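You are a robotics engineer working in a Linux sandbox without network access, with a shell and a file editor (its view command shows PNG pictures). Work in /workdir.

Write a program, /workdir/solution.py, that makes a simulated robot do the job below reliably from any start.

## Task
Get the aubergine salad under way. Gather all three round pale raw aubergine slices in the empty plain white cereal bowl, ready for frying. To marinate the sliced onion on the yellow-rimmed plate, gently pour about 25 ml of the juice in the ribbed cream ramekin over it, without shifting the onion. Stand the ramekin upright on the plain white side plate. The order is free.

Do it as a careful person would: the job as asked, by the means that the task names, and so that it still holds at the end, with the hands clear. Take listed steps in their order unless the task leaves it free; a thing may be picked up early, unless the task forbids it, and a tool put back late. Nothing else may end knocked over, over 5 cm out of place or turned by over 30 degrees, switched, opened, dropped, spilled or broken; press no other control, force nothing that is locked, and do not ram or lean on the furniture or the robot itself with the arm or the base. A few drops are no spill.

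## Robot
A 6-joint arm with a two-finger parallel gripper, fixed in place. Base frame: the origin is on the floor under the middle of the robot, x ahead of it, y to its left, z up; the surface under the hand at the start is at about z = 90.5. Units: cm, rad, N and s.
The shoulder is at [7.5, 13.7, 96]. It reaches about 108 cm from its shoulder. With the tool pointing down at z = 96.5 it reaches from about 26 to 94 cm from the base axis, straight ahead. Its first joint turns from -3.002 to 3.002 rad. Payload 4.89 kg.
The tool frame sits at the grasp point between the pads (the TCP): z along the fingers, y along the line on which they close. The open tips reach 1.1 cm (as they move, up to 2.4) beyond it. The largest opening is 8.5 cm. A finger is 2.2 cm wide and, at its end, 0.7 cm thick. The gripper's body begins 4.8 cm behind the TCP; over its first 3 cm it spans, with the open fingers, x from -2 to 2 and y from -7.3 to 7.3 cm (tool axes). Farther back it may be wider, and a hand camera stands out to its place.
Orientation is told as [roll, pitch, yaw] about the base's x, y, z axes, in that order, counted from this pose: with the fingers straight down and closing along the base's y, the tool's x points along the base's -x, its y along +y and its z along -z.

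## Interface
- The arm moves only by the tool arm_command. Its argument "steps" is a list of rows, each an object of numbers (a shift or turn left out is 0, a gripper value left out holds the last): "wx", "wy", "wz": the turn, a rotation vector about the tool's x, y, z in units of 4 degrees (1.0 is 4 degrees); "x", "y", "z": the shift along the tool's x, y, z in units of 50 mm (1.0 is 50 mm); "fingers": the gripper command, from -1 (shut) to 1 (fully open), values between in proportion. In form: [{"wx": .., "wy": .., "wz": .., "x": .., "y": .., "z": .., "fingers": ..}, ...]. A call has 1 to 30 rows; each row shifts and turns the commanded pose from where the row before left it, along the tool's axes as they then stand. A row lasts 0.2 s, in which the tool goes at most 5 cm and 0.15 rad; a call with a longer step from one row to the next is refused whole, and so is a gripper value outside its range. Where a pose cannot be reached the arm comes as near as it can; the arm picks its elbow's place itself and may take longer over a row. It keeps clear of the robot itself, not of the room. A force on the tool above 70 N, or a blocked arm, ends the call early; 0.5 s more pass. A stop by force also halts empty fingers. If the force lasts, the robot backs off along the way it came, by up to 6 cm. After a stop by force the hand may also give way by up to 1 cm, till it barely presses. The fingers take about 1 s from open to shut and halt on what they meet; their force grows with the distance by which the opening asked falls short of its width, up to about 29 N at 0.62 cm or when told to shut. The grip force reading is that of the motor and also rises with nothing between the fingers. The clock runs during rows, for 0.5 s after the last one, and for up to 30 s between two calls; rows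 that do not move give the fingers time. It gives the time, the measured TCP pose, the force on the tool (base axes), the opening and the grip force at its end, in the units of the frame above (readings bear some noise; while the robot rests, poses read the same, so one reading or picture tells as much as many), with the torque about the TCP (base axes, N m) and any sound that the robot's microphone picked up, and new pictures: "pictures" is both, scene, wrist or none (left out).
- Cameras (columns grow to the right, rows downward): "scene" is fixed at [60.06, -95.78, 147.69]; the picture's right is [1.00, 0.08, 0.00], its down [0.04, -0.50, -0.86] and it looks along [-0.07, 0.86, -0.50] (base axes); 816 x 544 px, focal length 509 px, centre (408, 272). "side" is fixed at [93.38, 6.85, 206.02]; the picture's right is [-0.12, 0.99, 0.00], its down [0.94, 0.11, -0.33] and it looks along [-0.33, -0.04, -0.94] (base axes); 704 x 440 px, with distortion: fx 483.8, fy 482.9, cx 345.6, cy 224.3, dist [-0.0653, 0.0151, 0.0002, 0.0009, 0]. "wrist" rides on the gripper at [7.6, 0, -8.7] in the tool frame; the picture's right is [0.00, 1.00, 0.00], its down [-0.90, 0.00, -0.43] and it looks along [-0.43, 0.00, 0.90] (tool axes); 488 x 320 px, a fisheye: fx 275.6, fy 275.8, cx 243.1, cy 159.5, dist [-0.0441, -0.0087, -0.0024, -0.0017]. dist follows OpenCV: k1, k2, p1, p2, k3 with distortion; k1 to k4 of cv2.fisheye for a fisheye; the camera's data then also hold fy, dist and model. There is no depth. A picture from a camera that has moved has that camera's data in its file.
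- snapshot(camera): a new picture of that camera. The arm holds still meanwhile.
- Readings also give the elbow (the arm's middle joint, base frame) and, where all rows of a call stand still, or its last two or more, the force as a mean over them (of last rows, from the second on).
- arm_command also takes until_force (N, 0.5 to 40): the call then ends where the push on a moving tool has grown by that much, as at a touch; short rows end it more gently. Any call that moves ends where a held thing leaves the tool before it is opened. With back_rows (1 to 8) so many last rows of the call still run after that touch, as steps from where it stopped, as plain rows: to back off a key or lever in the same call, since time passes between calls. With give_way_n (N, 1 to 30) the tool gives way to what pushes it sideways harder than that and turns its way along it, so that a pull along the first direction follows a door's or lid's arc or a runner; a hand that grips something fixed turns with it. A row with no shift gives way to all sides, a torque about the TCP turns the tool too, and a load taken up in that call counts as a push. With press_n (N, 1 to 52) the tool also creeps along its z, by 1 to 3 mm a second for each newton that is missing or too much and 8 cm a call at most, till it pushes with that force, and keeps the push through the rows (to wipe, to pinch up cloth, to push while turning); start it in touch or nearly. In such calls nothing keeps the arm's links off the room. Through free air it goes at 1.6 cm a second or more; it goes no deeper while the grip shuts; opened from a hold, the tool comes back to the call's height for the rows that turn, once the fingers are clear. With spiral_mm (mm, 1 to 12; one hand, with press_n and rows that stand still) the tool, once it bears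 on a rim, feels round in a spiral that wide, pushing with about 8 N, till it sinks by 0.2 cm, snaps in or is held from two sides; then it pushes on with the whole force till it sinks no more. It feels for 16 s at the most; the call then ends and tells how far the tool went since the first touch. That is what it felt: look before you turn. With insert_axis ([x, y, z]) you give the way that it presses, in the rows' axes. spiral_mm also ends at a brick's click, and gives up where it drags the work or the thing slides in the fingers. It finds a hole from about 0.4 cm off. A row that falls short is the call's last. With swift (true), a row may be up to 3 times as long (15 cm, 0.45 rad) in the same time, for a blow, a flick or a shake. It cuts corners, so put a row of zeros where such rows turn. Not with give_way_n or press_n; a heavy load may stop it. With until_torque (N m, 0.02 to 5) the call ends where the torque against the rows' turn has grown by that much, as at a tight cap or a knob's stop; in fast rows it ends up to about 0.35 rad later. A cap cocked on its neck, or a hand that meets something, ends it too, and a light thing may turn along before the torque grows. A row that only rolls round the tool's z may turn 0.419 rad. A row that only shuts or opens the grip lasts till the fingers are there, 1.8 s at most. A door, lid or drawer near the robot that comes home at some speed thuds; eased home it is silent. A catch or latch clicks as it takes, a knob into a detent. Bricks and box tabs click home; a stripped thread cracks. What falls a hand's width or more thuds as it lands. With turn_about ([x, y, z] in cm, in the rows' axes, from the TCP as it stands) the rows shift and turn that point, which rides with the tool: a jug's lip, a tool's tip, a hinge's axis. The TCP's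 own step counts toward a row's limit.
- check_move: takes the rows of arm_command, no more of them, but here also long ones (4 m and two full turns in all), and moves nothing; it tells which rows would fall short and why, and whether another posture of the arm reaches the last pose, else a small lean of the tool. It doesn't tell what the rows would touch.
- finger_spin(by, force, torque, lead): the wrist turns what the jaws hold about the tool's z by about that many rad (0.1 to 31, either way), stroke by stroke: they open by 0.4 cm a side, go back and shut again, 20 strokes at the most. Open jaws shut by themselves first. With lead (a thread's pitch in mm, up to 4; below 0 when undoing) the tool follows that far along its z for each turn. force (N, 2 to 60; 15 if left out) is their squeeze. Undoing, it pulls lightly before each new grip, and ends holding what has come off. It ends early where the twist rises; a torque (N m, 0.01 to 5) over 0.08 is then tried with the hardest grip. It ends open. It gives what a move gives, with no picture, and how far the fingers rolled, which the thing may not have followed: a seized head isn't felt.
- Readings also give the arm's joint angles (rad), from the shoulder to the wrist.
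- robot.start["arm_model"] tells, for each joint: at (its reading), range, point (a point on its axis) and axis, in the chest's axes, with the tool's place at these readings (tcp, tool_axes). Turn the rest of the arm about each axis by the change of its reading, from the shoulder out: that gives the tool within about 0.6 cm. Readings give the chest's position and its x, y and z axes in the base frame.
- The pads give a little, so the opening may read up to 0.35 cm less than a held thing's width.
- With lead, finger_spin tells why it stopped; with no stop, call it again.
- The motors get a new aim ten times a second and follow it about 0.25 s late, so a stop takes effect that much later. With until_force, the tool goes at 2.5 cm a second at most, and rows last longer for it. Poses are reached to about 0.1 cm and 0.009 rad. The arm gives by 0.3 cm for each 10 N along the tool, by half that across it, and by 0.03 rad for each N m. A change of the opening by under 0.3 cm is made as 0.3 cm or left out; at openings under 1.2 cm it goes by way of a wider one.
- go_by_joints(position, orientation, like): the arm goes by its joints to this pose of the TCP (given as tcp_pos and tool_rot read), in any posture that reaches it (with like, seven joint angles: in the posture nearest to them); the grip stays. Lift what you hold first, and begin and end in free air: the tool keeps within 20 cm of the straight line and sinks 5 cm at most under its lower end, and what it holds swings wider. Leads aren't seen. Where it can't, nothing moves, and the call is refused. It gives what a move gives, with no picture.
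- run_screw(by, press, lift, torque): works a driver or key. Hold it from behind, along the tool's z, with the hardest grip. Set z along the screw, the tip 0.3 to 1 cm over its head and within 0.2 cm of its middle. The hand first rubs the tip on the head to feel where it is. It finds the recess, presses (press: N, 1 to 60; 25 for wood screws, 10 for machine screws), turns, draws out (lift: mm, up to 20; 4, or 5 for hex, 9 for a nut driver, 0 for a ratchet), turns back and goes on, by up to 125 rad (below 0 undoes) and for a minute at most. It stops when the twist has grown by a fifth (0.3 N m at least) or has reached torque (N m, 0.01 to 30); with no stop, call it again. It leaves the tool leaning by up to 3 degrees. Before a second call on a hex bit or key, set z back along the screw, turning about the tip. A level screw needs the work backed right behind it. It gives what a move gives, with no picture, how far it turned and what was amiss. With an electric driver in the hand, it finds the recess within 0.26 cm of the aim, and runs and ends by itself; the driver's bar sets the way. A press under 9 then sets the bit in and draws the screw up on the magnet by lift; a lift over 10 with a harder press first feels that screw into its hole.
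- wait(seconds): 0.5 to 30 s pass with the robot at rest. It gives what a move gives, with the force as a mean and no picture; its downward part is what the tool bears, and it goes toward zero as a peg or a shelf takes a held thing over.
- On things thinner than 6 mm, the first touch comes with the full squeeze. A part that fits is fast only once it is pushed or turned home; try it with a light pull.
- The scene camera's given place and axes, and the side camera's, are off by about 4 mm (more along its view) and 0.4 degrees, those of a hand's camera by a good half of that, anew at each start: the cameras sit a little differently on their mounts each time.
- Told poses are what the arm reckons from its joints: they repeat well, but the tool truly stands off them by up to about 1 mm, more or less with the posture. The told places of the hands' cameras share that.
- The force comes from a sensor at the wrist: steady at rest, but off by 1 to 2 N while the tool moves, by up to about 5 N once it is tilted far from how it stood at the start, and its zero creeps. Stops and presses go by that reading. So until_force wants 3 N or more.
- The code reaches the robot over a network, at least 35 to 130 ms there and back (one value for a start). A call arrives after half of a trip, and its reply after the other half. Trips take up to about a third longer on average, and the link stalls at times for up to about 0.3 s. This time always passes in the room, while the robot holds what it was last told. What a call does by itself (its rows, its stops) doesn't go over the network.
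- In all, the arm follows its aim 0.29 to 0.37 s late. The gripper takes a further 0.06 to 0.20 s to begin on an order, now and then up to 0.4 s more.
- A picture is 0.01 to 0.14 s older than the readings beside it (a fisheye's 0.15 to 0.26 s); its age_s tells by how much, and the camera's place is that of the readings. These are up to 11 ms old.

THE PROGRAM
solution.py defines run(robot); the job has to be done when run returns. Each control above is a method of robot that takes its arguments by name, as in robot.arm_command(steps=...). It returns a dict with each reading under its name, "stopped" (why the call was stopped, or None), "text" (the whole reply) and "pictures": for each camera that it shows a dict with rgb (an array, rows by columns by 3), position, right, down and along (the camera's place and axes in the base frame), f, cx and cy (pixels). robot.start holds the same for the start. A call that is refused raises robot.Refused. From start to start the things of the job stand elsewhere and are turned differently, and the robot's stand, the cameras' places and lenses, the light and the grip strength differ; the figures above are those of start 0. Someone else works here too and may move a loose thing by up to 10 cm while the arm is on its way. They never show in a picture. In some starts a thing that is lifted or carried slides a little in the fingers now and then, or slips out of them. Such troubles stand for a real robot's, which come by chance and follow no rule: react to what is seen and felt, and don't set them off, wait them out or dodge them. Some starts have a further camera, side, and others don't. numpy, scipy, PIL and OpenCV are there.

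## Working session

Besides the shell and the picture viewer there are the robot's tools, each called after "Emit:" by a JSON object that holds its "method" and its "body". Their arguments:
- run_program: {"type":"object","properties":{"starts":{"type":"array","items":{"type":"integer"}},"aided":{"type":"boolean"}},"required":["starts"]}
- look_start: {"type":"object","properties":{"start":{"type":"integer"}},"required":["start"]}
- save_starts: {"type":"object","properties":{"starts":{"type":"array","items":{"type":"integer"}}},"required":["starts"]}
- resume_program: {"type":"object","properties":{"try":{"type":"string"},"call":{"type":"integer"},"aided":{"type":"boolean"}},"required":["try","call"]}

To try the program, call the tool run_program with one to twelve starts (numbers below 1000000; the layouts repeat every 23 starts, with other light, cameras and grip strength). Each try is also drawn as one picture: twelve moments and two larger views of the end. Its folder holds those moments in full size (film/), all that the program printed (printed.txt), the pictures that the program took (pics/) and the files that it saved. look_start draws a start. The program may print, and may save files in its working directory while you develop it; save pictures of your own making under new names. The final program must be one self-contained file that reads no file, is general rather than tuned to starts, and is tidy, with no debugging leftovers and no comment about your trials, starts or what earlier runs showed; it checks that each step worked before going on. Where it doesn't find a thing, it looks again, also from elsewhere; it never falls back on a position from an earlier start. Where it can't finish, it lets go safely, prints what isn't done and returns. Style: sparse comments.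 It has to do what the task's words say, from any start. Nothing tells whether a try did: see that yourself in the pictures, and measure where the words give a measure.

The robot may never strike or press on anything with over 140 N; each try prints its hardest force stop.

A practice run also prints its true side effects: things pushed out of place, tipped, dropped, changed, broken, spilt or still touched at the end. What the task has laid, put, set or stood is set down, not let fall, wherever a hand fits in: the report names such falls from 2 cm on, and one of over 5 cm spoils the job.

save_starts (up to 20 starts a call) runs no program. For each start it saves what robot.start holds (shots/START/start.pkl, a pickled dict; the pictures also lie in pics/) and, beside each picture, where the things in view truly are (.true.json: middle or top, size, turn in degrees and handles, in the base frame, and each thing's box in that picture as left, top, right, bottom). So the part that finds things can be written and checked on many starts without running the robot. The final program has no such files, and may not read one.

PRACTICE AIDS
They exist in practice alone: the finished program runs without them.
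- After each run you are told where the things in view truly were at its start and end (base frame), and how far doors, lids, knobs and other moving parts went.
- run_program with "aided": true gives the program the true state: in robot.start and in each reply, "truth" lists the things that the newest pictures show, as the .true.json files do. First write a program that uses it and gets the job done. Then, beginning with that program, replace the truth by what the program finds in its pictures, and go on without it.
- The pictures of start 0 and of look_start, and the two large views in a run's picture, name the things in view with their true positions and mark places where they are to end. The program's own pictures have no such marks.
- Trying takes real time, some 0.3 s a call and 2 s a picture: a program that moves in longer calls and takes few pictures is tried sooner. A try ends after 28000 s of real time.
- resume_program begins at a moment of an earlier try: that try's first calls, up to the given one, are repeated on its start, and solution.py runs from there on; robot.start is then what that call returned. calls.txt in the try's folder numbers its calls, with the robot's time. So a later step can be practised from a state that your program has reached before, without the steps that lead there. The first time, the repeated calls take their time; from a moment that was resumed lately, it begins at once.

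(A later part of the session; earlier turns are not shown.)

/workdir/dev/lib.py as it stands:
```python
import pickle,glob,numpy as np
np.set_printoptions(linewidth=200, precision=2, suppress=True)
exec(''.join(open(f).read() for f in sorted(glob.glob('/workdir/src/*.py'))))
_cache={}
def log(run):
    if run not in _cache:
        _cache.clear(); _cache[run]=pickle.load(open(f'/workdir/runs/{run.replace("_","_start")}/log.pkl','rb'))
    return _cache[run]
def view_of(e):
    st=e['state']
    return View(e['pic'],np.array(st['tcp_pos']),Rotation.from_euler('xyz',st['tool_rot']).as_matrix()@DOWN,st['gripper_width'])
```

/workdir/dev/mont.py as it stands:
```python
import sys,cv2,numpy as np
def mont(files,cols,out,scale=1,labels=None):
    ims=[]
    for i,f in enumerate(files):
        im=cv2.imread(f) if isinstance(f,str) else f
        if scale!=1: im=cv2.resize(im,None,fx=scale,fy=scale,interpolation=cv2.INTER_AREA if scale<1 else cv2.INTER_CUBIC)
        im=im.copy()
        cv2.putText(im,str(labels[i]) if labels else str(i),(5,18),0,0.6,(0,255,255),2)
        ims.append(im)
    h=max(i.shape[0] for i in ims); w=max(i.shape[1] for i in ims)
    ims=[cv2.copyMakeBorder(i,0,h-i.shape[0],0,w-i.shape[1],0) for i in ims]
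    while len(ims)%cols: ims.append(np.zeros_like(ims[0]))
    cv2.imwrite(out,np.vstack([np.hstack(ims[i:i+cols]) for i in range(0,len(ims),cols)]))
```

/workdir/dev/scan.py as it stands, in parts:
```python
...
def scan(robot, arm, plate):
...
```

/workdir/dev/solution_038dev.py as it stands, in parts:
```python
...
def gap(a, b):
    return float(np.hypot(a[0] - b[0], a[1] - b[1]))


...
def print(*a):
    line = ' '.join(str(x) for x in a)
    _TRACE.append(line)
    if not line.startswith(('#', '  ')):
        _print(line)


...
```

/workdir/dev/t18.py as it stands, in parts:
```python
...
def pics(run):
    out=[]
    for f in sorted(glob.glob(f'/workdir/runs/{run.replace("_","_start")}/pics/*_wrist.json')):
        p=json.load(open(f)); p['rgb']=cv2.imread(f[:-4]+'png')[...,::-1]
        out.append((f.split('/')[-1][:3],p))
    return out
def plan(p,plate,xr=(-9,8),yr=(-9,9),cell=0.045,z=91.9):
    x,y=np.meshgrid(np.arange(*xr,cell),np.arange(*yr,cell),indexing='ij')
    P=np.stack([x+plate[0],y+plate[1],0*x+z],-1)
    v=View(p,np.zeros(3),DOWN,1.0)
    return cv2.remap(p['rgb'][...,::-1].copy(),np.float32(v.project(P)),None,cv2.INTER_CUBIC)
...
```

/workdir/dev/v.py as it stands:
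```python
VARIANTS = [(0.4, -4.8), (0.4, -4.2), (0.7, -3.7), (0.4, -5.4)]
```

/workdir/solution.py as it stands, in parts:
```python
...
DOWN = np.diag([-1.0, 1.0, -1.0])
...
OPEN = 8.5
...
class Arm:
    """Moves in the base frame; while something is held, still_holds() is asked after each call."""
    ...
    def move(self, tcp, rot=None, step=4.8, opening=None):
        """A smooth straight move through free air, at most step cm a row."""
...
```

Emit:
{"method": "run_program", "body": {"starts": [3101,14202,25303,36404,47505,58606,69707,170808,281909,393010,504111,615212]}}

```text
start 3101: the program ran to its end; ended at 259 s after 162 calls; force stops 0; side effects: onion sliver tipped; onion sliver tipped; onion heart tipped; onion layer tipped; onion layer tipped; onion layer tipped; picture: runs/039_start3101/film.png
truly, at the start (base frame, cm): raw aubergine slice middle [59.8, 11.9, 90.8], turned 7.0 degrees; cereal bowl middle [53.2, 42.7, 93.9], turned 79.0 degrees; raw aubergine slice middle [62.2, 22.1, 90.8], turned -174.0 degrees; raw aubergine slice middle [38.9, 40.8, 90.8], turned 0.0 degrees; ramekin middle [45.2, 11.5, 92.8], turned 90.0 degrees; yellow-rimmed plate middle [77.8, 7.8, 91.8], turned -90.0 degrees; side plate middle [49.6, -26.6, 91.5], turned 104.0 degrees; green chilli slice middle [70.8, 5.3, 91.7], turned -109.0 degrees; onion heart middle [72.2, 5.1, 92.0], turned -48.0 degrees; inner onion layer middle [72.5, 5.1, 92.0], turned -48.0 degrees; middle onion layer middle [72.7, 5.1, 91.9], turned -48.0 degrees; outer onion layer middle [73.0, 5.2, 91.9], turned -48.0 degrees; outer onion layer middle [73.6, 2.9, 91.5], turned 126.0 degrees; outer onion layer middle [73.1, 8.9, 92.0], turned 100.0 degrees
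truly, at the end (base frame, cm): raw aubergine slice middle [53.3, 42.6, 92.7], turned 5.0 degrees; cereal bowl middle [53.2, 42.7, 93.9], turned 79.0 degrees; raw aubergine slice middle [53.3, 42.6, 92.1], turned -177.0 degrees; raw aubergine slice middle [53.2, 42.6, 91.6], turned -2.0 degrees; ramekin middle [49.6, -26.5, 93.4], turned 88.0 degrees; yellow-rimmed plate middle [77.8, 7.8, 91.8], turned -90.0 degrees; side plate middle [49.6, -26.6, 91.5], turned 104.0 degrees; tongs middle [78.6, -27.6, 92.0], turned -2.0 degrees; teaspoon middle [75.0, -21.5, 91.2], turned 3.0 degrees
truly, parts that move: top drawer slides from 0 (shut) to 475 (open) mm: 0 at the start, 0 to 0 on the way, 0 at the end
3 slices laid in the bowl, 24.8 ml of juice poured.

start 14202: the program ran to its end; ended at 266 s after 162 calls; force stops 0; side effects: none; picture: runs/039_start14202/film.png
truly, at the start (base frame, cm): raw aubergine slice middle [60.6, 9.7, 90.8], turned -133.0 degrees; cereal bowl middle [56.4, 40.2, 93.9], turned -92.0 degrees; raw aubergine slice middle [61.4, 22.6, 90.8], turned 11.0 degrees; raw aubergine slice middle [46.3, 25.0, 90.8], turned -85.0 degrees; ramekin middle [43.9, 1.3, 92.8], turned 64.0 degrees; yellow-rimmed plate middle [77.8, 2.8, 91.8], turned -90.0 degrees; side plate middle [46.9, -24.2, 91.5], turned 129.0 degrees; fried aubergine slice middle [74.7, 20.5, 93.4], turned -90.0 degrees; fried aubergine slice middle [74.0, 21.6, 92.3], turned -44.0 degrees; fried aubergine slice middle [74.0, 20.3, 92.0], turned -73.0 degrees; fried aubergine strip middle [74.4, 24.8, 93.2], turned -106.0 degrees; fried aubergine slice middle [75.1, 18.9, 92.5], turned -46.0 degrees; fried aubergine slice middle [76.2, 20.5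, 93.6], turned 170.0 degrees; outer onion layer middle [73.1, 3.9, 92.0], turned 100.0 degrees; fried aubergine slice middle [75.0, 23.7, 93.0], turned 167.0 degrees; outer onion layer middle [72.9, 5.2, 91.4], turned 145.0 degrees
truly, at the end (base frame, cm): raw aubergine slice middle [56.6, 40.2, 91.6], turned -134.0 degrees; cereal bowl middle [56.4, 40.2, 93.9], turned -92.0 degrees; raw aubergine slice middle [56.6, 40.1, 92.1], turned 9.0 degrees; raw aubergine slice middle [56.4, 40.1, 92.7], turned -87.0 degrees; ramekin middle [46.9, -24.1, 93.4], turned 66.0 degrees; yellow-rimmed plate middle [77.8, 2.8, 91.8], turned -90.0 degrees; side plate middle [46.9, -24.2, 91.5], turned 129.0 degrees; teaspoon middle [75.0, -26.5, 91.2], turned 3.0 degrees; tongs middle [78.6, -32.6, 92.0], turned -2.0 degrees
3 slices laid in the bowl, 21.9 ml of juice poured.

start 25303: the program ran to its end; ended at 257 s after 164 calls; force stops 0; side effects: none; picture: runs/039_start25303/film.png
truly, at the start (base frame, cm): raw aubergine slice middle [39.6, 28.0, 90.8], turned 49.0 degrees; cereal bowl middle [57.9, 41.4, 93.9], turned -72.0 degrees; raw aubergine slice middle [58.1, 4.4, 90.8], turned 160.0 degrees; raw aubergine slice middle [42.8, 16.9, 90.8], turned 163.0 degrees; ramekin middle [45.0, 0.4, 92.8], turned 151.0 degrees; yellow-rimmed plate middle [77.8, 2.8, 91.8], turned -90.0 degrees; side plate middle [49.2, -35.6, 91.5], turned 8.0 degrees
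truly, at the end (base frame, cm): raw aubergine slice middle [57.8, 41.5, 92.1], turned 48.0 degrees; cereal bowl middle [57.9, 41.4, 93.9], turned -72.0 degrees; raw aubergine slice middle [58.1, 41.5, 91.6], turned 159.0 degrees; raw aubergine slice middle [57.9, 41.5, 92.7], turned 161.0 degrees; ramekin middle [49.2, -35.6, 93.4], turned 152.0 degrees; yellow-rimmed plate middle [77.8, 2.8, 91.8], turned -90.0 degrees; side plate middle [49.2, -35.6, 91.5], turned 8.0 degrees; teaspoon middle [75.0, -26.5, 91.2], turned 3.0 degrees; tongs middle [78.6, -32.6, 92.0], turned -2.0 degrees
truly, parts that move: top drawer slides from 0 (shut) to 475 (open) mm: 0 at the start, 0 to 0 on the way, 0 at the end
3 slices laid in the bowl, 24.9 ml of juice poured.

start 36404: the program ran to its end; ended at 278 s after 170 calls; force stops 0; side effects: none; picture: runs/039_start36404/film.png
truly, at the start (base frame, cm): raw aubergine slice middle [69.4, 20.3, 90.8], turned -78.0 degrees; cereal bowl middle [60.8, 47.5, 93.9], turned -40.0 degrees; raw aubergine slice middle [62.9, -12.2, 90.8], turned 54.0 degrees; raw aubergine slice middle [49.7, 9.6, 90.8], turned 130.0 degrees; ramekin middle [52.5, -6.0, 92.8], turned -79.0 degrees; yellow-rimmed plate middle [87.8, -2.2, 91.8], turned -90.0 degrees; side plate middle [58.2, -30.1, 91.5], turned -16.0 degrees
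truly, at the end (base frame, cm): raw aubergine slice middle [60.8, 47.5, 92.1], turned -79.0 degrees; cereal bowl middle [60.8, 47.5, 93.9], turned -40.0 degrees; raw aubergine slice middle [60.7, 47.3, 91.6], turned 52.0 degrees; raw aubergine slice middle [60.7, 47.5, 92.7], turned 128.0 degrees; ramekin middle [58.1, -29.9, 93.4], turned -81.0 degrees; yellow-rimmed plate middle [87.8, -2.2, 91.8], turned -90.0 degrees; side plate middle [58.2, -30.1, 91.5], turned -16.0 degrees
truly, parts that move: top drawer slides from 0 (shut) to 475 (open) mm: 0 at the start, 0 to 0 on the way, 0 at the end
3 slices laid in the bowl, 24.3 ml of juice poured.

start 47505: the program ran to its end; ended at 262 s after 164 calls; force stops 0; side effects: none; picture: runs/039_start47505/film.png
truly, at the start (base frame, cm): raw aubergine slice middle [54.6, 16.8, 90.8], turned 175.0 degrees; cereal bowl middle [47.1, 44.0, 93.9], turned 132.0 degrees; raw aubergine slice middle [50.2, 8.8, 90.8], turned -133.0 degrees; raw aubergine slice middle [43.8, 18.1, 90.8], turned 120.0 degrees; ramekin middle [47.2, -19.2, 92.8], turned -80.0 degrees; yellow-rimmed plate middle [77.8, -2.2, 91.8], turned -90.0 degrees; side plate middle [50.2, -38.4, 91.5], turned 167.0 degrees; middle onion layer middle [72.7, -4.9, 91.9], turned -48.0 degrees; outer onion layer middle [73.0, -4.8, 91.9], turned -48.0 degrees; outer onion layer middle [73.1, -1.1, 92.0], turned 100.0 degrees; inner onion layer middle [75.5, -6.3, 92.1], turned 41.0 degrees; middle onion layer middle [75.4, -6.0, 92.1], turned 41.0 degrees; outer onion layer middle [75.4, -5.7, 92.1], turned 41.0 degrees; red onion piece middle [74.3, 0.5, 92.1], turned -123.0 degrees; inner onion layer middle [76.2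, -2.5, 92.8], turned -64.0 degrees; middle onion layer middle [76.5, -2.6, 92.8], turned -64.0 degrees
truly, at the end (base frame, cm): raw aubergine slice middle [47.1, 44.2, 91.6], turned 172.0 degrees; cereal bowl middle [47.1, 44.0, 93.9], turned 132.0 degrees; raw aubergine slice middle [47.0, 44.1, 92.7], turned -135.0 degrees; raw aubergine slice middle [47.4, 44.2, 92.1], turned 118.0 degrees; ramekin middle [50.2, -38.3, 93.4], turned -76.0 degrees; yellow-rimmed plate middle [77.8, -2.2, 91.8], turned -90.0 degrees; side plate middle [50.2, -38.4, 91.5], turned 167.0 degrees; teaspoon middle [75.0, -31.5, 91.2], turned 3.0 degrees; tongs middle [78.6, -37.6, 92.0], turned -2.0 degrees; outer onion layer middle [73.6, -7.1, 91.5], turned 126.0 degrees; middle onion layer middle [72.7, -4.8, 91.9], turned -49.0 degrees; outer onion layer middle [72.9, -4.8, 91.9], turned -49.0 degrees; inner onion layer middle [75.5, -6.3, 92.1], turned 42.0 degrees
3 slices laid in the bowl, 23.7 ml of juice poured.

start 58606: the program ran to its end; ended at 323 s after 209 calls; force stops 0; side effects: none; picture: runs/039_start58606/film.png
truly, at the start (base frame, cm): raw aubergine slice middle [47.7, 7.6, 90.8], turned 119.0 degrees; cereal bowl middle [48.1, 57.0, 93.9], turned 175.0 degrees; raw aubergine slice middle [55.8, 11.5, 90.8], turned -129.0 degrees; raw aubergine slice middle [44.9, 32.0, 90.8], turned -30.0 degrees; ramekin middle [63.3, -6.8, 92.8], turned -105.0 degrees; yellow-rimmed plate middle [82.8, 2.8, 91.8], turned -90.0 degrees; side plate middle [53.8, -28.6, 91.5], turned 113.0 degrees; fried aubergine strip middle [79.4, 24.8, 93.2], turned -106.0 degrees
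truly, at the end (base frame, cm): raw aubergine slice middle [48.4, 56.8, 91.6], turned 117.0 degrees; cereal bowl middle [48.1, 57.0, 93.9], turned 175.0 degrees; raw aubergine slice middle [48.2, 57.3, 92.7], turned -130.0 degrees; raw aubergine slice middle [48.6, 56.9, 92.1], turned -32.0 degrees; ramekin middle [53.8, -28.7, 93.4], turned -97.0 degrees; yellow-rimmed plate middle [82.8, 2.8, 91.8], turned -90.0 degrees; side plate middle [53.8, -28.6, 91.5], turned 113.0 degrees
truly, parts that move: top drawer slides from 0 (shut) to 475 (open) mm: 0 at the start, 0 to 0 on the way, 0 at the end; second drawer slides from 0 (shut) to 475 (open) mm: 0 at the start, 0 to 0 on the way, 0 at the end
The ramekin slid in the fingers; taking it anew.
The ramekin slid in the fingers; taking it anew.
3 slices laid in the bowl, 24.5 ml of juice poured.

start 69707: the program ran to its end; ended at 272 s after 163 calls; force stops 0; side effects: onion sliver tipped; picture: runs/039_start69707/film.png
truly, at the start (base frame, cm): raw aubergine slice middle [70.8, 27.3, 90.8], turned -83.0 degrees; cereal bowl middle [62.4, 53.5, 93.9], turned -65.0 degrees; raw aubergine slice middle [49.6, 11.1, 90.8], turned 18.0 degrees; raw aubergine slice middle [52.8, -1.5, 90.8], turned 112.0 degrees; ramekin middle [68.5, 9.0, 92.8], turned -129.0 degrees; yellow-rimmed plate middle [87.8, 2.8, 91.8], turned -90.0 degrees; side plate middle [58.8, -38.8, 91.5], turned 154.0 degrees
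truly, at the end (base frame, cm): raw aubergine slice middle [62.2, 53.2, 91.6], turned -85.0 degrees; cereal bowl middle [62.4, 53.5, 93.9], turned -65.0 degrees; raw aubergine slice middle [62.7, 53.3, 92.1], turned 15.0 degrees; raw aubergine slice middle [62.3, 53.2, 92.7], turned 110.0 degrees; ramekin middle [58.9, -38.7, 93.4], turned -128.0 degrees; yellow-rimmed plate middle [87.8, 2.8, 91.8], turned -90.0 degrees; side plate middle [58.8, -38.8, 91.5], turned 154.0 degrees
truly, parts that move: top drawer slides from 0 (shut) to 475 (open) mm: 0 at the start, 0 to 0 on the way, 0 at the end
3 slices laid in the bowl, 22.6 ml of juice poured.

start 170808: the program ran to its end; ended at 294 s after 182 calls; force stops 0; side effects: none; picture: runs/039_start170808/film.png
truly, at the start (base frame, cm): raw aubergine slice middle [54.6, 16.8, 90.8], turned 175.0 degrees; cereal bowl middle [47.1, 44.0, 93.9], turned 132.0 degrees; raw aubergine slice middle [50.2, 8.8, 90.8], turned -133.0 degrees; raw aubergine slice middle [43.8, 18.1, 90.8], turned 120.0 degrees; ramekin middle [47.2, -19.2, 92.8], turned -80.0 degrees; yellow-rimmed plate middle [77.8, -2.2, 91.8], turned -90.0 degrees; side plate middle [50.2, -38.4, 91.5], turned 167.0 degrees
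truly, at the end (base frame, cm): raw aubergine slice middle [47.0, 44.1, 92.7], turned 172.0 degrees; cereal bowl middle [47.1, 44.0, 93.9], turned 132.0 degrees; raw aubergine slice middle [46.8, 44.0, 91.6], turned -135.0 degrees; raw aubergine slice middle [47.1, 44.1, 92.1], turned 124.0 degrees; ramekin middle [50.2, -38.3, 93.4], turned -76.0 degrees; yellow-rimmed plate middle [77.8, -2.2, 91.8], turned -90.0 degrees; side plate middle [50.2, -38.4, 91.5], turned 167.0 degrees; teaspoon middle [75.0, -31.5, 91.2], turned 3.0 degrees; tongs middle [78.6, -37.6, 92.0], turned -2.0 degrees; outer onion layer middle [73.0, -4.8, 91.9], turned -48.0 degrees
truly, parts that move: top drawer slides from 0 (shut) to 475 (open) mm: 0 at the start, 0 to 0 on the way, 0 at the end; second drawer slides from 0 (shut) to 475 (open) mm: 0 at the start, 0 to 0 on the way, 0 at the end
A slice: it is not where it was; looking again.
3 slices laid in the bowl, 24.4 ml of juice poured.

start 281909: the program ran to its end; ended at 275 s after 168 calls; force stops 0; side effects: none; picture: runs/039_start281909/film.png
truly, at the start (base frame, cm): raw aubergine slice middle [56.2, 27.3, 90.8], turned -165.0 degrees; cereal bowl middle [59.9, 49.3, 93.9], turned -176.0 degrees; raw aubergine slice middle [61.2, 11.7, 90.8], turned -149.0 degrees; raw aubergine slice middle [60.5, 36.2, 90.8], turned 90.0 degrees; ramekin middle [46.4, 9.4, 92.8], turned -54.0 degrees; yellow-rimmed plate middle [82.8, 2.8, 91.8], turned -90.0 degrees; side plate middle [54.8, -26.5, 91.5], turned 115.0 degrees
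truly, at the end (base frame, cm): raw aubergine slice middle [59.9, 49.2, 92.7], turned -167.0 degrees; cereal bowl middle [59.9, 49.3, 93.9], turned -176.0 degrees; raw aubergine slice middle [60.0, 49.3, 91.6], turned -152.0 degrees; raw aubergine slice middle [60.0, 49.4, 92.1], turned 89.0 degrees; ramekin middle [54.9, -26.3, 93.4], turned -59.0 degrees; yellow-rimmed plate middle [82.8, 2.8, 91.8], turned -90.0 degrees; side plate middle [54.8, -26.5, 91.5], turned 115.0 degrees
3 slices laid in the bowl, 24.6 ml of juice poured.

start 393010: the program ran to its end; ended at 282 s after 182 calls; force stops 0; side effects: none; picture: runs/039_start393010/film.png
truly, at the start (base frame, cm): raw aubergine slice middle [40.9, 29.3, 90.8], turned 76.0 degrees; cereal bowl middle [45.2, 45.4, 93.9], turned -8.0 degrees; raw aubergine slice middle [57.3, 18.7, 90.8], turned 101.0 degrees; raw aubergine slice middle [59.7, 39.8, 90.8], turned -63.0 degrees; ramekin middle [45.3, 5.8, 92.8], turned 48.0 degrees; yellow-rimmed plate middle [77.8, 7.8, 91.8], turned -90.0 degrees; side plate middle [50.5, -27.4, 91.5], turned 84.0 degrees
truly, at the end (base frame, cm): raw aubergine slice middle [45.3, 45.4, 92.7], turned 73.0 degrees; cereal bowl middle [45.2, 45.4, 93.9], turned -8.0 degrees; raw aubergine slice middle [45.4, 45.5, 91.6], turned 99.0 degrees; raw aubergine slice middle [45.4, 45.4, 92.1], turned -66.0 degrees; ramekin middle [50.4, -27.3, 93.4], turned 50.0 degrees; yellow-rimmed plate middle [77.8, 7.8, 91.8], turned -90.0 degrees; side plate middle [50.5, -27.4, 91.5], turned 84.0 degrees; tongs middle [78.6, -27.6, 92.0], turned -2.0 degrees; teaspoon middle [75.0, -21.5, 91.2], turned 3.0 degrees
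A slice: it is not where it was; looking again.
3 slices laid in the bowl, 24.2 ml of juice poured.

start 504111: the program ran to its end; ended at 273 s after 172 calls; force stops 0; side effects: none; picture: runs/039_start504111/film.png
truly, at the start (base frame, cm): raw aubergine slice middle [40.1, 33.0, 90.8], turned -58.0 degrees; cereal bowl middle [46.7, 60.3, 93.9], turned -162.0 degrees; raw aubergine slice middle [46.8, 11.5, 90.8], turned 156.0 degrees; raw aubergine slice middle [61.4, 17.9, 90.8], turned -13.0 degrees; ramekin middle [43.7, 1.0, 92.8], turned -75.0 degrees; yellow-rimmed plate middle [77.8, 2.8, 91.8], turned -90.0 degrees; side plate middle [46.5, -22.8, 91.5], turned -118.0 degrees
truly, at the end (base frame, cm): raw aubergine slice middle [47.1, 60.3, 92.1], turned -60.0 degrees; cereal bowl middle [46.7, 60.3, 93.9], turned -162.0 degrees; raw aubergine slice middle [47.1, 60.3, 91.6], turned 155.0 degrees; raw aubergine slice middle [47.1, 60.5, 92.7], turned -15.0 degrees; ramekin middle [46.4, -22.8, 93.4], turned -75.0 degrees; yellow-rimmed plate middle [77.8, 2.8, 91.8], turned -90.0 degrees; side plate middle [46.5, -22.8, 91.5], turned -118.0 degrees; teaspoon middle [75.0, -26.5, 91.2], turned 3.0 degrees; tongs middle [78.6, -32.6, 92.0], turned -2.0 degrees
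truly, parts that move: top drawer slides from 0 (shut) to 475 (open) mm: 0 at the start, 0 to 0 on the way, 0 at the end; second drawer slides from 0 (shut) to 475 (open) mm: 0 at the start, 0 to 0 on the way, 0 at the end
3 slices laid in the bowl, 23.7 ml of juice poured.

start 615212: the program ran to its end; ended at 302 s after 186 calls; force stops 0; side effects: none; picture: runs/039_start615212/film.png
truly, at the start (base frame, cm): raw aubergine slice middle [49.2, 35.3, 90.8], turned 42.0 degrees; cereal bowl middle [65.9, 43.9, 93.9], turned 47.0 degrees; raw aubergine slice middle [46.1, 0.0, 90.8], turned 142.0 degrees; raw aubergine slice middle [48.3, 11.2, 90.8], turned 17.0 degrees; ramekin middle [59.2, -1.6, 92.8], turned -122.0 degrees; yellow-rimmed plate middle [82.8, 2.8, 91.8], turned -90.0 degrees; side plate middle [56.9, -38.0, 91.5], turned 167.0 degrees; outer onion layer middle [78.6, -2.1, 91.5], turned 126.0 degrees; middle onion layer middle [77.7, 0.1, 91.9], turned -48.0 degrees; outer onion layer middle [78.0, 0.2, 91.9], turned -48.0 degrees; outer onion layer middle [77.0, 1.7, 91.5], turned -35.0 degrees; inner onion layer middle [80.5, -1.3, 92.1], turned 41.0 degrees; middle onion layer middle [80.4, -1.0, 92.1], turned 41.0 degrees; outer onion layer middle [80.4, -0.7, 92.1], turned 41.0 degrees; outer onion layer middle [78.1, 3.9, 92.0], turned 100.0 degrees; teaspoon middle [80.0, -26.5, 91.2], turned 3.0 degrees
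truly, at the end (base frame, cm): raw aubergine slice middle [65.9, 43.9, 91.6], turned 41.0 degrees; cereal bowl middle [65.9, 43.9, 93.9], turned 47.0 degrees; raw aubergine slice middle [65.9, 43.8, 92.7], turned 140.0 degrees; raw aubergine slice middle [65.9, 44.0, 92.1], turned 20.0 degrees; ramekin middle [57.0, -37.9, 93.4], turned -121.0 degrees; yellow-rimmed plate middle [82.8, 2.8, 91.8], turned -90.0 degrees; side plate middle [56.9, -38.0, 91.5], turned 167.0 degrees
truly, parts that move: top drawer slides from 0 (shut) to 475 (open) mm: 0 at the start, 0 to 0 on the way, 0 at the end
A slice: it is not where it was; looking again.
3 slices laid in the bowl, 23.3 ml of juice poured.
```

```bash
cd /workdir; cp solution.py dev/solution_039.py; ls runs/039_start3101 runs/039_start3101/pics | head -80; tail -50 runs/039_start3101/calls.txt | cut -c1-260; cat dev/t18.py; cat dev/pick.py; ls dev
```

```text
runs/039_start3101:
calls.txt
film
film.png
pics
printed.txt
solution.py

runs/039_start3101/pics:
000_scene.json
000_scene.png
000_side.json
000_side.png
000_wrist.json
000_wrist.png
003_wrist.json
003_wrist.png
007_wrist.json
007_wrist.png
011_wrist.json
011_wrist.png
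014_wrist.json
014_wrist.png
018_wrist.json
018_wrist.png
023_wrist.json
023_wrist.png
045_wrist.json
045_wrist.png
054_wrist.json
054_wrist.png
057_wrist.json
057_wrist.png
062_wrist.json
062_wrist.png
085_wrist.json
085_wrist.png
094_wrist.json
094_wrist.png
097_wrist.json
097_wrist.png
102_wrist.json
102_wrist.png
117_wrist.json
117_wrist.png
125_wrist.json
125_wrist.png
128_wrist.json
128_wrist.png
132_wrist.json
132_wrist.png
135_wrist.json
135_wrist.png
139_wrist.json
139_wrist.png
142_wrist.json
142_wrist.png
147_wrist.json
147_wrist.png
156_wrist.json
156_wrist.png
162_wrist.json
162_wrist.png
165_wrist.json
165_wrist.png
176_wrist.json
176_wrist.png
182_wrist.json
182_wrist.png
185_wrist.json
185_wrist.png
188_wrist.json
188_wrist.png
193_wrist.json
193_wrist.png
113 170.3 s wait
114 170.4 s snapshot
115 175.4 s arm_command
116 176.5 s wait
117 176.6 s snapshot
118 177.8 s arm_command
119 179.7 s arm_command
120 180.8 s wait
121 180.9 s snapshot
122 182.1 s arm_command
123 184.9 s arm_command
124 186.8 s arm_command
125 188.9 s arm_command
126 190.1 s arm_command
127 191.4 s wait
128 192.5 s wait
129 192.6 s snapshot
130 195.3 s arm_command
131 200.3 s arm_command
132 202.0 s arm_command
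133 203.1 s wait
134 203.2 s snapshot
135 206.6 s arm_command
136 207.6 s wait
137 207.7 s snapshot
138 213.7 s arm_command
139 215.3 s wait
140 219.4 s arm_command
141 221.2 s arm_command
142 226.1 s arm_command
143 228.6 s arm_command
144 230.0 s wait
145 231.1 s wait
146 231.1 s snapshot
147 233.9 s arm_command
148 239.4 s arm_command
149 241.4 s arm_command
150 242.4 s wait
151 242.5 s snapshot
152 244.9 s arm_command
153 246.0 s wait
154 246.1 s snapshot
155 249.8 s arm_command
156 250.9 s wait
157 251.0 s snapshot
158 252.8 s arm_command
159 255.5 s arm_command
160 256.6 s wait
161 256.6 s snapshot
162 259.3 s arm_command
from lib import *
from mont import mont
import sys,json
def pics(run):
    out=[]
    for f in sorted(glob.glob(f'/workdir/runs/{run.replace("_","_start")}/pics/*_wrist.json')):
        p=json.load(open(f)); p['rgb']=cv2.imread(f[:-4]+'png')[...,::-1]
        out.append((f.split('/')[-1][:3],p))
    return out
def plan(p,plate,xr=(-9,8),yr=(-9,9),cell=0.045,z=91.9):
    x,y=np.meshgrid(np.arange(*xr,cell),np.arange(*yr,cell),indexing='ij')
    P=np.stack([x+plate[0],y+plate[1],0*x+z],-1)
    v=View(p,np.zeros(3),DOWN,1.0)
    return cv2.remap(p['rgb'][...,::-1].copy(),np.float32(v.project(P)),None,cv2.INTER_CUBIC)
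if __name__=='__main__':
    ims=[];lab=[]
    for run,plate in (('027_13577',(77.8,7.8)),('027_35791',(77.8,2.8)),('027_2003',(82.8,2.8))):
        near=[(n,p) for n,p in pics(run) if gap(p['position'],plate)<22 and p['position'][2]<115 and p['position'][0]>plate[0]-12]
        print(run,[n for n,_ in near])
        pick=[near[i] for i in np.linspace(1,len(near)-1,5).round().astype(int)]
        for n,p in pick: ims.append(plan(p,plate)); lab.append(run[4:]+' '+n)
    mont(ims,5,'/workdir/dev/a.png',1.0,lab)
import sys,pickle; sys.path.insert(0,'/workdir/dev')
from mont import mont
ims=[];lab=[]
for a in sys.argv[3:]:
    d,idx=a.split(':'); L=pickle.load(open(f'/workdir/runs/{d.replace("_","_start")}/log.pkl','rb'))
    for i in idx.split(','):
        ims.append(L[int(i)]['pic']['rgb'][...,::-1]); lab.append(f'{d} {i} {L[int(i)]["tag"]}')
mont(ims,int(sys.argv[1]),'/workdir/dev/a.png',float(sys.argv[2]),lab)
a.png
a12.png
b.png
base.py
bowlfeat.npy
cam.py
cands.pkl
data.py
e1.py
e2.py
e3.py
e4.py
ed.py
gripstat.py
heap0.pkl
heapcmp.py
heapdiff.py
heaps.py
heaptab.py
held.pkl
hook.py
layouts.py
lib.py
mkheap.py
mont.py
o6.txt
o7.txt
onion.py
pick.py
prof.py
scan.py
scene0.png
showlog.py
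side0.png
side1.png
solution_027.py
solution_038dev.py
solution_039.py
spots.pkl
src_008
src_024
summ.py
t1.py
t10.py
t11.py
t12.py
t13.py
t14.py
t15.py
t16.py
t17.py
t18.py
t19.py
t2.py
t20.py
t21.py
t22.py
t23.py
t24.py
t25.py
t26.py
t27.py
t3.py
t4.py
t5.py
t6.py
t7.py
t8.py
t9.py
v.py
wrist0.png
wrist1.png
x1.py
x10.py
x11.py
x12.py
x13.py
x2.py
x3.py
x4.py
x5.py
x6.py
x7.py
x8.py
x9.py
```

View /workdir/runs/039_start3101/film.png

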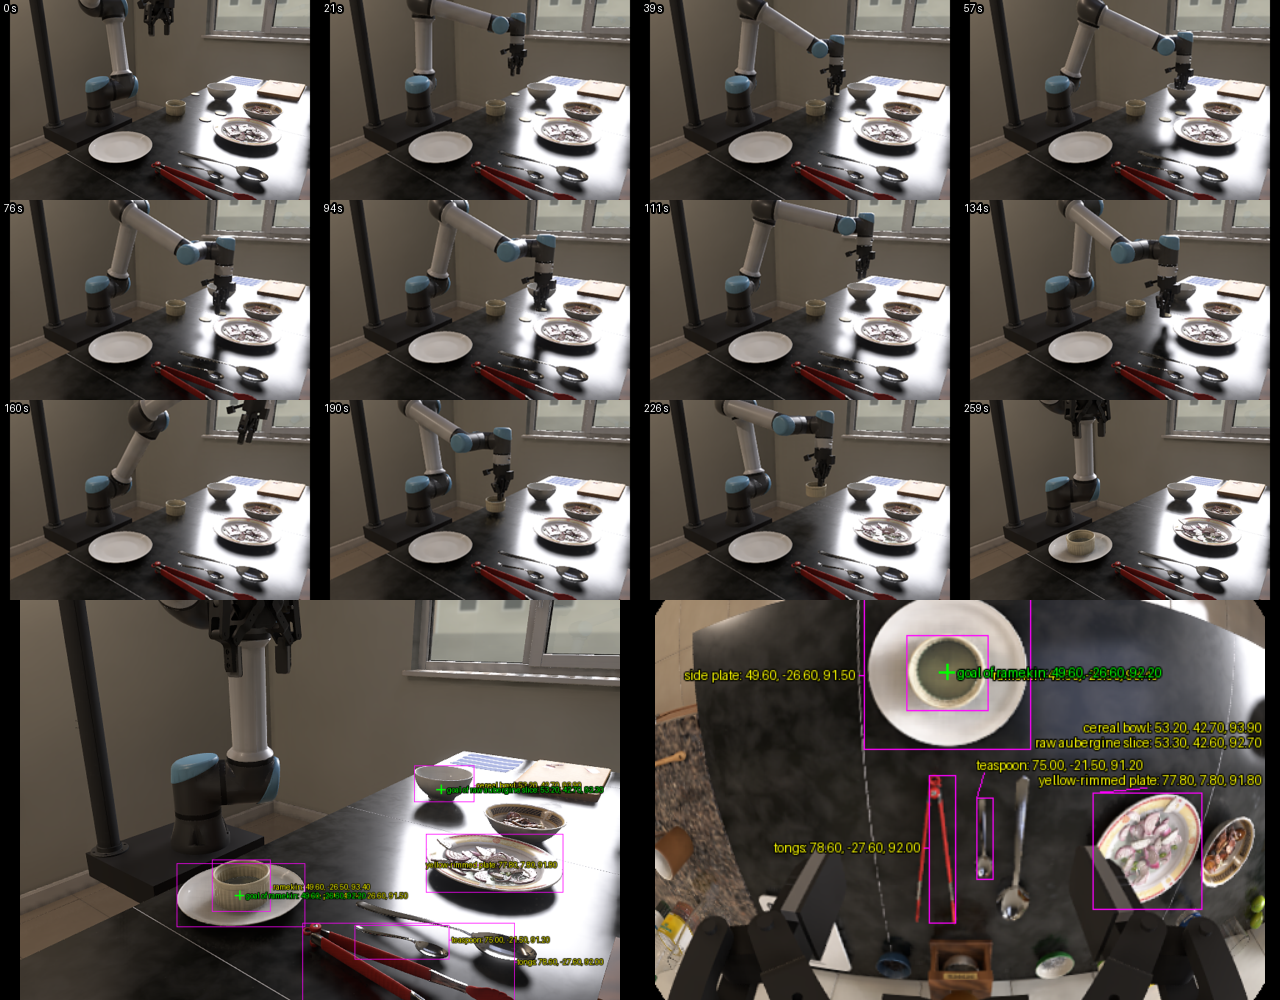

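```bash
cd /workdir; cat > dev/t28.py <<'E'
from t18 import *
ims=[];lab=[]
for run,plate in (('039_3101',(77.8,7.8)),('039_69707',(87.8,2.8))):
    near=[(n,p) for n,p in pics(run) if gap(p['position'],plate)<45]
    print(run,[(n,np.round(p['position']).tolist()) for n,p in near])
E
cd dev; python3 t28.py; cat x12.py mkheap.py heaptab.py scan.py | head -220
```

```text
039_3101 [('000', [38.0, -1.0, 135.0]), ('003', [48.0, -25.0, 137.0]), ('007', [48.0, 8.0, 137.0]), ('011', [64.0, 20.0, 133.0]), ('014', [48.0, 40.0, 137.0]), ('057', [54.0, 22.0, 112.0]), ('062', [54.0, 22.0, 103.0]), ('097', [52.0, 12.0, 112.0]), ('102', [52.0, 12.0, 103.0]), ('128', [48.0, 40.0, 137.0]), ('132', [64.0, 20.0, 133.0]), ('135', [48.0, 8.0, 137.0]), ('139', [48.0, -25.0, 137.0]), ('142', [37.0, 16.0, 111.0]), ('147', [37.0, 16.0, 107.0]), ('156', [37.0, 16.0, 106.0]), ('162', [71.0, 13.0, 109.0]), ('165', [71.0, 6.0, 110.0]), ('176', [38.0, 16.0, 106.0])]
039_69707 [('007', [48.0, 8.0, 137.0]), ('011', [64.0, 20.0, 133.0]), ('018', [70.0, 34.0, 112.0]), ('023', [70.0, 35.0, 103.0]), ('097', [50.0, 5.0, 112.0]), ('102', [50.0, 6.0, 103.0]), ('131', [64.0, 20.0, 133.0]), ('134', [48.0, 8.0, 137.0]), ('141', [61.0, 13.0, 111.0]), ('146', [61.0, 13.0, 107.0]), ('155', [61.0, 13.0, 106.0]), ('160', [81.0, 8.0, 109.0]), ('164', [81.0, 2.0, 110.0]), ('174', [61.0, 14.0, 106.0])]


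def _run(robot):
    global DRIP_SPOT
    cook = Cook(robot)
    arm = cook.arm
    for t in robot.start['truth']:
        kind = {'ramekin': 'ramekin', 'yellow-rimmed plate': 'onion plate', 'cereal bowl': 'bowl', 'side plate': 'side plate'}.get(t['name'])
        if kind:
            cook.dishes[kind] = np.array(t['centre'][:2])
    layout = int(np.argmin([gap(cook.dishes['ramekin'], xy) for xy in LAYOUTS]))
    variant = VARIANTS[layout % len(VARIANTS)]
    DRIP_SPOT = np.array(variant)
    plate = cook.dishes['onion plate'].copy()
    cook.with_ramekin(cook.pour_portion)
    cook.set_down(COUNTER)
    scan(robot, arm, plate)
    print(variant, [float(l.split()[1][:4]) for l in _TRACE if l.startswith('  poured')])
import pickle,sys,glob,numpy as np
from layouts import LAYOUTS
from v import VARIANTS
for d in sorted(glob.glob(f'/workdir/runs/{sys.argv[1]}_*/')):
    L=pickle.load(open(d+'log.pkl','rb'))
    plate=None
    for e in L:
        for t in e['truth'] or []:
            if t['name']=='yellow-rimmed plate': plate=np.array(t['centre'][:2])
    n=len(L)
    scan=[e for e in L if e['who']=='']
    found=[]
    for e in scan[:17]:
        for t in e['truth']:
            if np.hypot(*(np.array(t['centre'][:2])-plate))<10 and 'plate' not in t['name'] and t['name']!='ramekin':
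                t=dict(t,centre=[round(t['centre'][0]-plate[0],1),round(t['centre'][1]-plate[1],1),t['centre'][2]])
                if t not in found: found.append(t)
    pickle.dump((plate,found),open(d+'heap.pkl','wb'))
    s=int(d.split('start')[1].strip('/'))
    pr=[float(l.split()[1][:4]) for l in open(d+'trace.txt') if l.startswith('  poured')]
    open(d+'printed.txt','a').write(f"\n{VARIANTS[s%23%len(VARIANTS)]} {pr}\n")
    print(d,len(scan),len(found))
from heapcmp import *
import re
cols=[8,36,58,61,63,65,64,39,35,31,68,57,54,46]+[n for n,t in enumerate(base) if n>=80 and ('sliver' in t['name'] or 'chilli' in t['name'])]
print(' '*46,' '.join(f'{c:3d}' for c in cols),' worst other')
rows=[]
for pat in sys.argv[1:]:
  for d in glob.glob(f'/workdir/runs/{pat}*/heap.pkl'):
    o,miss,extra=compare(pickle.load(open(d,'rb'))[1]); o={k[0]:k for k in o}
    name=re.sub(r'np.float64|[ ()]','',open(d.replace('heap.pkl','printed.txt')).read().strip().split('\n')[-1])
    rest=[k for k in o.values() if k[0] not in cols and not (base[k[0]]['name'][:5] in ('inner','middl','onion') and 'sliver' not in base[k[0]]['name'] and any(c in o and o[c][2]==k[2] for c in cols))]
    w=max(rest,key=lambda k:abs(k[2])); y=max(o.values(),key=lambda k:abs(k[3])); m=max(o.values(),key=lambda k:k[1])
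    rows.append(f"{name[:40]:40s} {d.split('/')[-2].split('start')[1]:>5s} "+' '.join(f"{o[c][2]:3d}" if c in o else '  .' for c in cols)+f"  {w[0]}:{w[2]} yaw {y[0]}:{y[3]:.0f} mv {m[0]}:{m[1]:.1f}")
print('\n'.join(sorted(rows)))


SCAN = [(-6.5, -2.5), (-5.8, 0.5), (-4, 2.7), (-2.2, 1.8), (0.4, 5.2), (2.9, 4.2), (6, 1.3), (5.3, -1.0), (3.2, 0.4), (3.2, -2.0), (3.3, -4.2), (1.4, -4.0),
        (-2.6, -4.3), (-3.5, -1.5), (1.6, -3.9, 1.0), (0.3, -2.1, 1.0), (3.8, -0.5, 1.0)]


def scan(robot, arm, plate):
    found = []
    arm.move(at(arm.tcp, 106), DOWN, opening=OPEN)
    arm.move(at(plate + [0, 0], 106), DOWN)
    for xy in SCAN:
        arm.move(at(plate + xy[:2], 95.6), turn(UP, xy[2] * 1.3 if len(xy) > 2 else 0) @ DOWN)
        r = robot.snapshot(camera='wrist')
        for t in r['truth']:
            if gap(t['centre'], plate) < 10 and 'plate' not in t['name'] and t['name'] != 'ramekin':
                t = dict(t, centre=[round(t['centre'][0] - plate[0], 1), round(t['centre'][1] - plate[1], 1), t['centre'][2]])
                if t not in found:
                    found.append(t)
    arm.move(at(plate + [1, 0], 103), DOWN)
    arm.look()
    arm.move(at(plate + [-25, -55], 125), turn([0, 1, 0], 0.6) @ DOWN)
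    _pickle.dump((plate, found), open('heap.pkl', 'wb'))
    return found
```

```bash
cd /workdir/dev; cat heapcmp.py | head -60; cat v.py; ls ../runs | cut -c1-3 | uniq -c | tr '\n' ' '; python3 heaptab.py 02 03 2>&1 | cut -c1-230; cat > t28.py <<'E'
from t18 import *
ims=[];lab=[]
for run,plate,ns in (('039_3101',(77.8,7.8),('132','162','165','193')),('039_69707',(87.8,2.8),('131','160','164','191'))):
    P=pics(run); D=dict(P)
    for n in ns:
        p=D.get(n,P[-1][1]); ims.append(plan(p,plate)); lab.append(run[4:]+' '+n)
mont(ims,4,'/workdir/dev/a.png',1.0,lab)
E
python3 t28.py
```

```text
import pickle,sys,glob,numpy as np
from scipy.optimize import linear_sum_assignment
base=pickle.load(open('/workdir/dev/heap0.pkl','rb'))[1]
def compare(found):
    C=np.array([[np.linalg.norm(np.subtract(a['centre'],b['centre']))+(0 if a['name']==b['name'] and np.allclose(a['size'],b['size'],atol=0.11) else 50) for b in found] for a in base])
    i,j=linear_sum_assignment(np.minimum(C,6))
    out=[]
    for a,b in zip(i,j):
        if C[a,b]<6:
            A,B=base[a],found[b]
            out.append((a,C[a,b],B.get('tilt',0)-A.get('tilt',0),(B.get('yaw',0)-A.get('yaw',0)+180)%360-180,B))
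    return out,[base[a] for a in range(len(base)) if a not in [o[0] for o in out]],[found[b] for b in range(len(found)) if not any(o[4] is found[b] for o in out)]
def short(t): return f"{t['name'][:12]}{[float(c) for c in t['centre']]} s{t['size']} y{t.get('yaw')} t{t.get('tilt')}"
if __name__=='__main__':
    if len(sys.argv)==1:
        for n,t in enumerate(base):
            if 'layer' not in t['name'] and 'heart' not in t['name'] or 'outer' in t['name']: print(n,short(t),t['foot_top_z'])
    for pat in sys.argv[1:]:
        for d in sorted(glob.glob(f'/workdir/runs/{pat}*/heap.pkl')):
            o,miss,extra=compare(pickle.load(open(d,'rb'))[1])
            print(d.split('/')[-2],open(d.replace('heap.pkl','printed.txt')).read().strip().split('\n')[-1][:80])
            for a,mv,dt,dy,B in o:
                if (mv>0.45 or abs(dt)>9 or abs(dy)>14) and not any(w in B['name'] for w in ('inner','middle','heart')): print(f"   {a} {short(base[a])} moved {mv:.1f} dt {dt} dy {dy:.0f}")
            if miss: print('   unseen',[short(t) for t in miss if not any(w in t['name'] for w in ('inner','middle','heart'))])
            if extra: print('   extra',[short(t) for t in extra if not any(w in t['name'] for w in ('inner','middle','heart'))])
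VARIANTS = [(0.4, -4.8), (0.4, -4.2), (0.7, -3.7), (0.4, -5.4)]
      1 003       1 004       1 005      12 006       6 007      12 008       1 009       1 010       1 011      12 012      12 013      12 014       1 015       7 016      12 017      12 018      12 019       6 020       6 021       6 022      12 023      12 024       8 025      12 026      12 027       1 028       1 029      12 030       6 031      12 032       1 033       1 034       6 035       6 036       4 037      12 038      12 039                                                  8  36  58  61  63  65  64  39  35  31  68  57  54  46  82  91  95  96 102  worst other
-1.0,-0.2,3.6,0.08,1[25.4]                  10 -14  -3  13  -3   3   8  -1   .   .  -6  -1   0   1  -2  -1  -7  -7  -2   .  22:33 yaw 72:-142 mv 98:3.5
-1.0,-0.2,3.6,0.4,1[21.6]                   11 -15  -3  -3  -3   3   9  -1 -11   .  -5  -1   0   2   0  -1  -9  -4  -1   .  42:24 yaw 9:17 mv 12:0.6
0.4,-4.2[20.1,27.4]                         24 -13   9  12  10   5   7  -2  -7   .  -1  -1   0   2  -1  -1   1  -8  -3   .  1:-12 yaw 4:-85 mv 50:2.9
0.4,-4.2[20.8,24.5]                         32 -14   8  12   9   4   7  -2  -7   .  -1  -1   0   2  -1  -1  -7  -9  -3   .  1:-13 yaw 45:-84 mv 45:2.7
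0.4,-4.2[21.2,25.2]                         28 -16   9  12   8   4   6  -2  -9   .  -2  -1   0   2  -2  -2   4 -13  -3   .  72:25 yaw 72:-142 mv 45:5.5
0.4,-4.8[21.2,27.0]                         31 -10  -2  -2  -2   3   8  -1  -4   .   0  -1   0   1  -1  -1   1  -6  -2   .  19:-9 yaw 19:-4 mv 36:0.4
0.4,-4.8[23.0]                              23  -7  -1  -1   0   3   9  -1  -5   .  -3  -1   0   1   0   0  -3 -27  -4   .  17:9 yaw 95:-6 mv 37:0.3
0.4,-4.8[23.4]                              27 -10  -2  -2  -2   3   8  -1  -4   .   0  -1   0   1  -1  -1  -7  -5  -2   .  19:-9 yaw 19:-4 mv 36:0.4
0.4,-5.4[19.9,24.1]                         34 -10  -2  -2  -1   3   8  -1  -4   .   0  -1   0   1   0  -1  -6  -5  -2   .  19:-9 yaw 19:-4 mv 36:0.4
0.4,-5.4[22.6]                              26  -7  -1  -1   1   1   9  -1  -2   .   0  -1   0   1   0   0   0  -2  -1   .  19:-7 yaw 19:-2 mv 40:0.2
0.4,-5.4[23.0]                              30 -10  -1  -1  -1   3  58  -1  -4   .  -1  -3   0   1   0   0  -7 -19  -3   1  19:-9 yaw 65:-20 mv 65:0.6
0.7,-3.7,3.3,0.04,1[24.8]                    7 -14   9  12   9   5   6  -4  -8   .  -1  -1   0   2  -2  -2  -7  -9  -3   .  19:-9 yaw 36:8 mv 37:1.0
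0.7,-3.7,3.3,0.08,1[26.0]                    1  -8  -2  -2  -2   3   8  -1   .   .   0  -1   .   1  -1  -1  -7  -6  -2   .  19:-9 yaw 19:-4 mv 36:0.4
0.7,-3.7,3.3,0.25,1[18.7]                    2  -6  -1  -1  -1   2   9  -1   .   .  -2  -1   0   1   0  -1   0  -4  -2   .  19:-9 yaw 19:-3 mv 37:0.3
0.7,-3.7,3.3,0.25,1[24.3]                    8  -5  -1  13   1   1   9  -1   .   .   0  -1   0   1   0   0   0  -4  -2   .  72:12 yaw 72:-145 mv 72:3.1
0.7,-3.7,3.3,0.6,1[23.8]                     9  -9  -1  13   1   1  12  -1   .   .   0  -1   0   1   0   0   0  -3  -1   .  72:12 yaw 72:-145 mv 72:3.1
0.7,-3.7,3.3,0.6,1[25.5]                     3  -3   0   0   0   0  10  -1   .   .   0  -1   .   0   0   0   0  -2  -1   .  19:-5 yaw 19:-2 mv 40:0.2
0.7,-3.7,3.3,1.2,1[25.0]                     4  -6  -2  12  -1   2   9  -1   .   .  -4  -1   0   1   0  -1   0  -3  -2   .  72:11 yaw 72:-144 mv 72:3.1
0.7,-3.7[19.1,24.9]                         25 -15  -1  -1  -1   2   9  -1  -3   .   0  -1   0   1   0  -1   2  -4  -2   0  19:-9 yaw 20:-4 mv 36:0.3
0.7,-3.7[21.0,23.9]                         33  -9  -1  -1  -1   2   9  -1   .   .   0  -1   .   1   0  -1  -7  -3  -2   .  19:-9 yaw 19:-3 mv 38:0.2
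0.7,-3.7[21.1,29.1]                         29 -13  -3  -3  -2   3   8  -1  -5   1  -1  -1   0   1  -1  -1   1  -7  -2   .  1:-12 yaw 19:-4 mv 36:0.5
0.7,-6.0,3.3,0.08,1[24.6]                    5  -7  -1  13  -1   2   9  -1  -4   .   0  -1   0   1   0  -1  -7  -4  -2   0  72:12 yaw 72:-144 mv 72:3.1
0.7,-6.0,3.3,0.6,1[23.6]                     6  -8   0   0   0   0   9  -1  -2   .   0  -1   .   0   0   0   0  -1  -1   0  19:-5 yaw 19:-2 mv 40:0.2
79                                       35791 -11   9  12  30  22 -13  -6 -16   .  -4  -2   0   1  -1   .   .   .   .   .  19:-9 yaw 64:-18 mv 62:5.4
80                                       35791   0   0   0   0   0   0   0   0   0   0   0   0   0   0   .   .   .   .   .  0:0 yaw 0:0 mv 0:0.0
None[]                                       0   0   0   0   0   0   0   0   .   0   0   0   0   0   0   0   0   0   0   0  0:0 yaw 2:1 mv 2:0.1
```

View /workdir/dev/a.png

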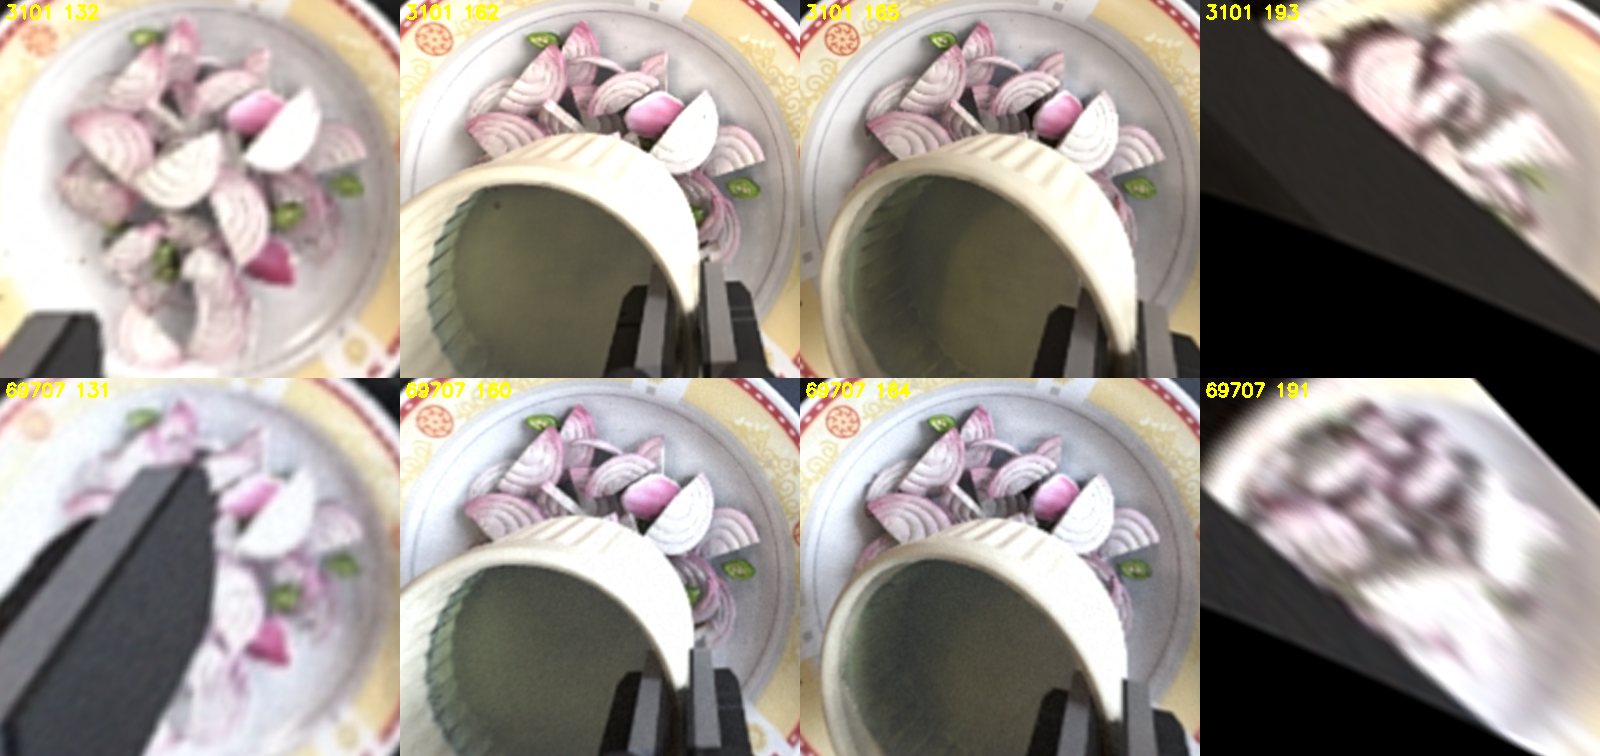

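```bash
cd /workdir; cat dev/hook.py | head -24; tail -3 runs/039_start69707/calls.txt; cat > dev/x14.py <<'E'


def _run(robot):
    arm = Arm(robot)
    arm.move(np.array([66., 0, 120]), DOWN, opening=OPEN)
    r = robot.snapshot(camera='wrist')
    plate = [np.array(t['centre'][:2]) for t in r['truth'] if t['name'] == 'yellow-rimmed plate'][0]
    scan(robot, arm, plate)
    print('end')
E
cat src/*.py dev/hook.py dev/scan.py dev/x14.py > solution.py
```

```text
# ---- development logging
import pickle as _pickle, traceback as _tb, sys as _sys
np.set_printoptions(linewidth=200, precision=2, suppress=True)
_LOG = []
_TRACE = []
_print = print


def print(*a):
    line = ' '.join(str(x) for x in a)
    _TRACE.append(line)
    if not line.startswith(('#', '  ')):
        _print(line)


class _Spy:
    def __init__(s, robot):
        s.r, s.start, s.Refused, s.last, s.n = robot, robot.start, robot.Refused, robot.start, 0

    def __getattr__(s, name):
        def call(**k):
            r = getattr(s.r, name)(**k)
161 269.3 s wait
162 269.4 s snapshot
163 272.4 s arm_command
```

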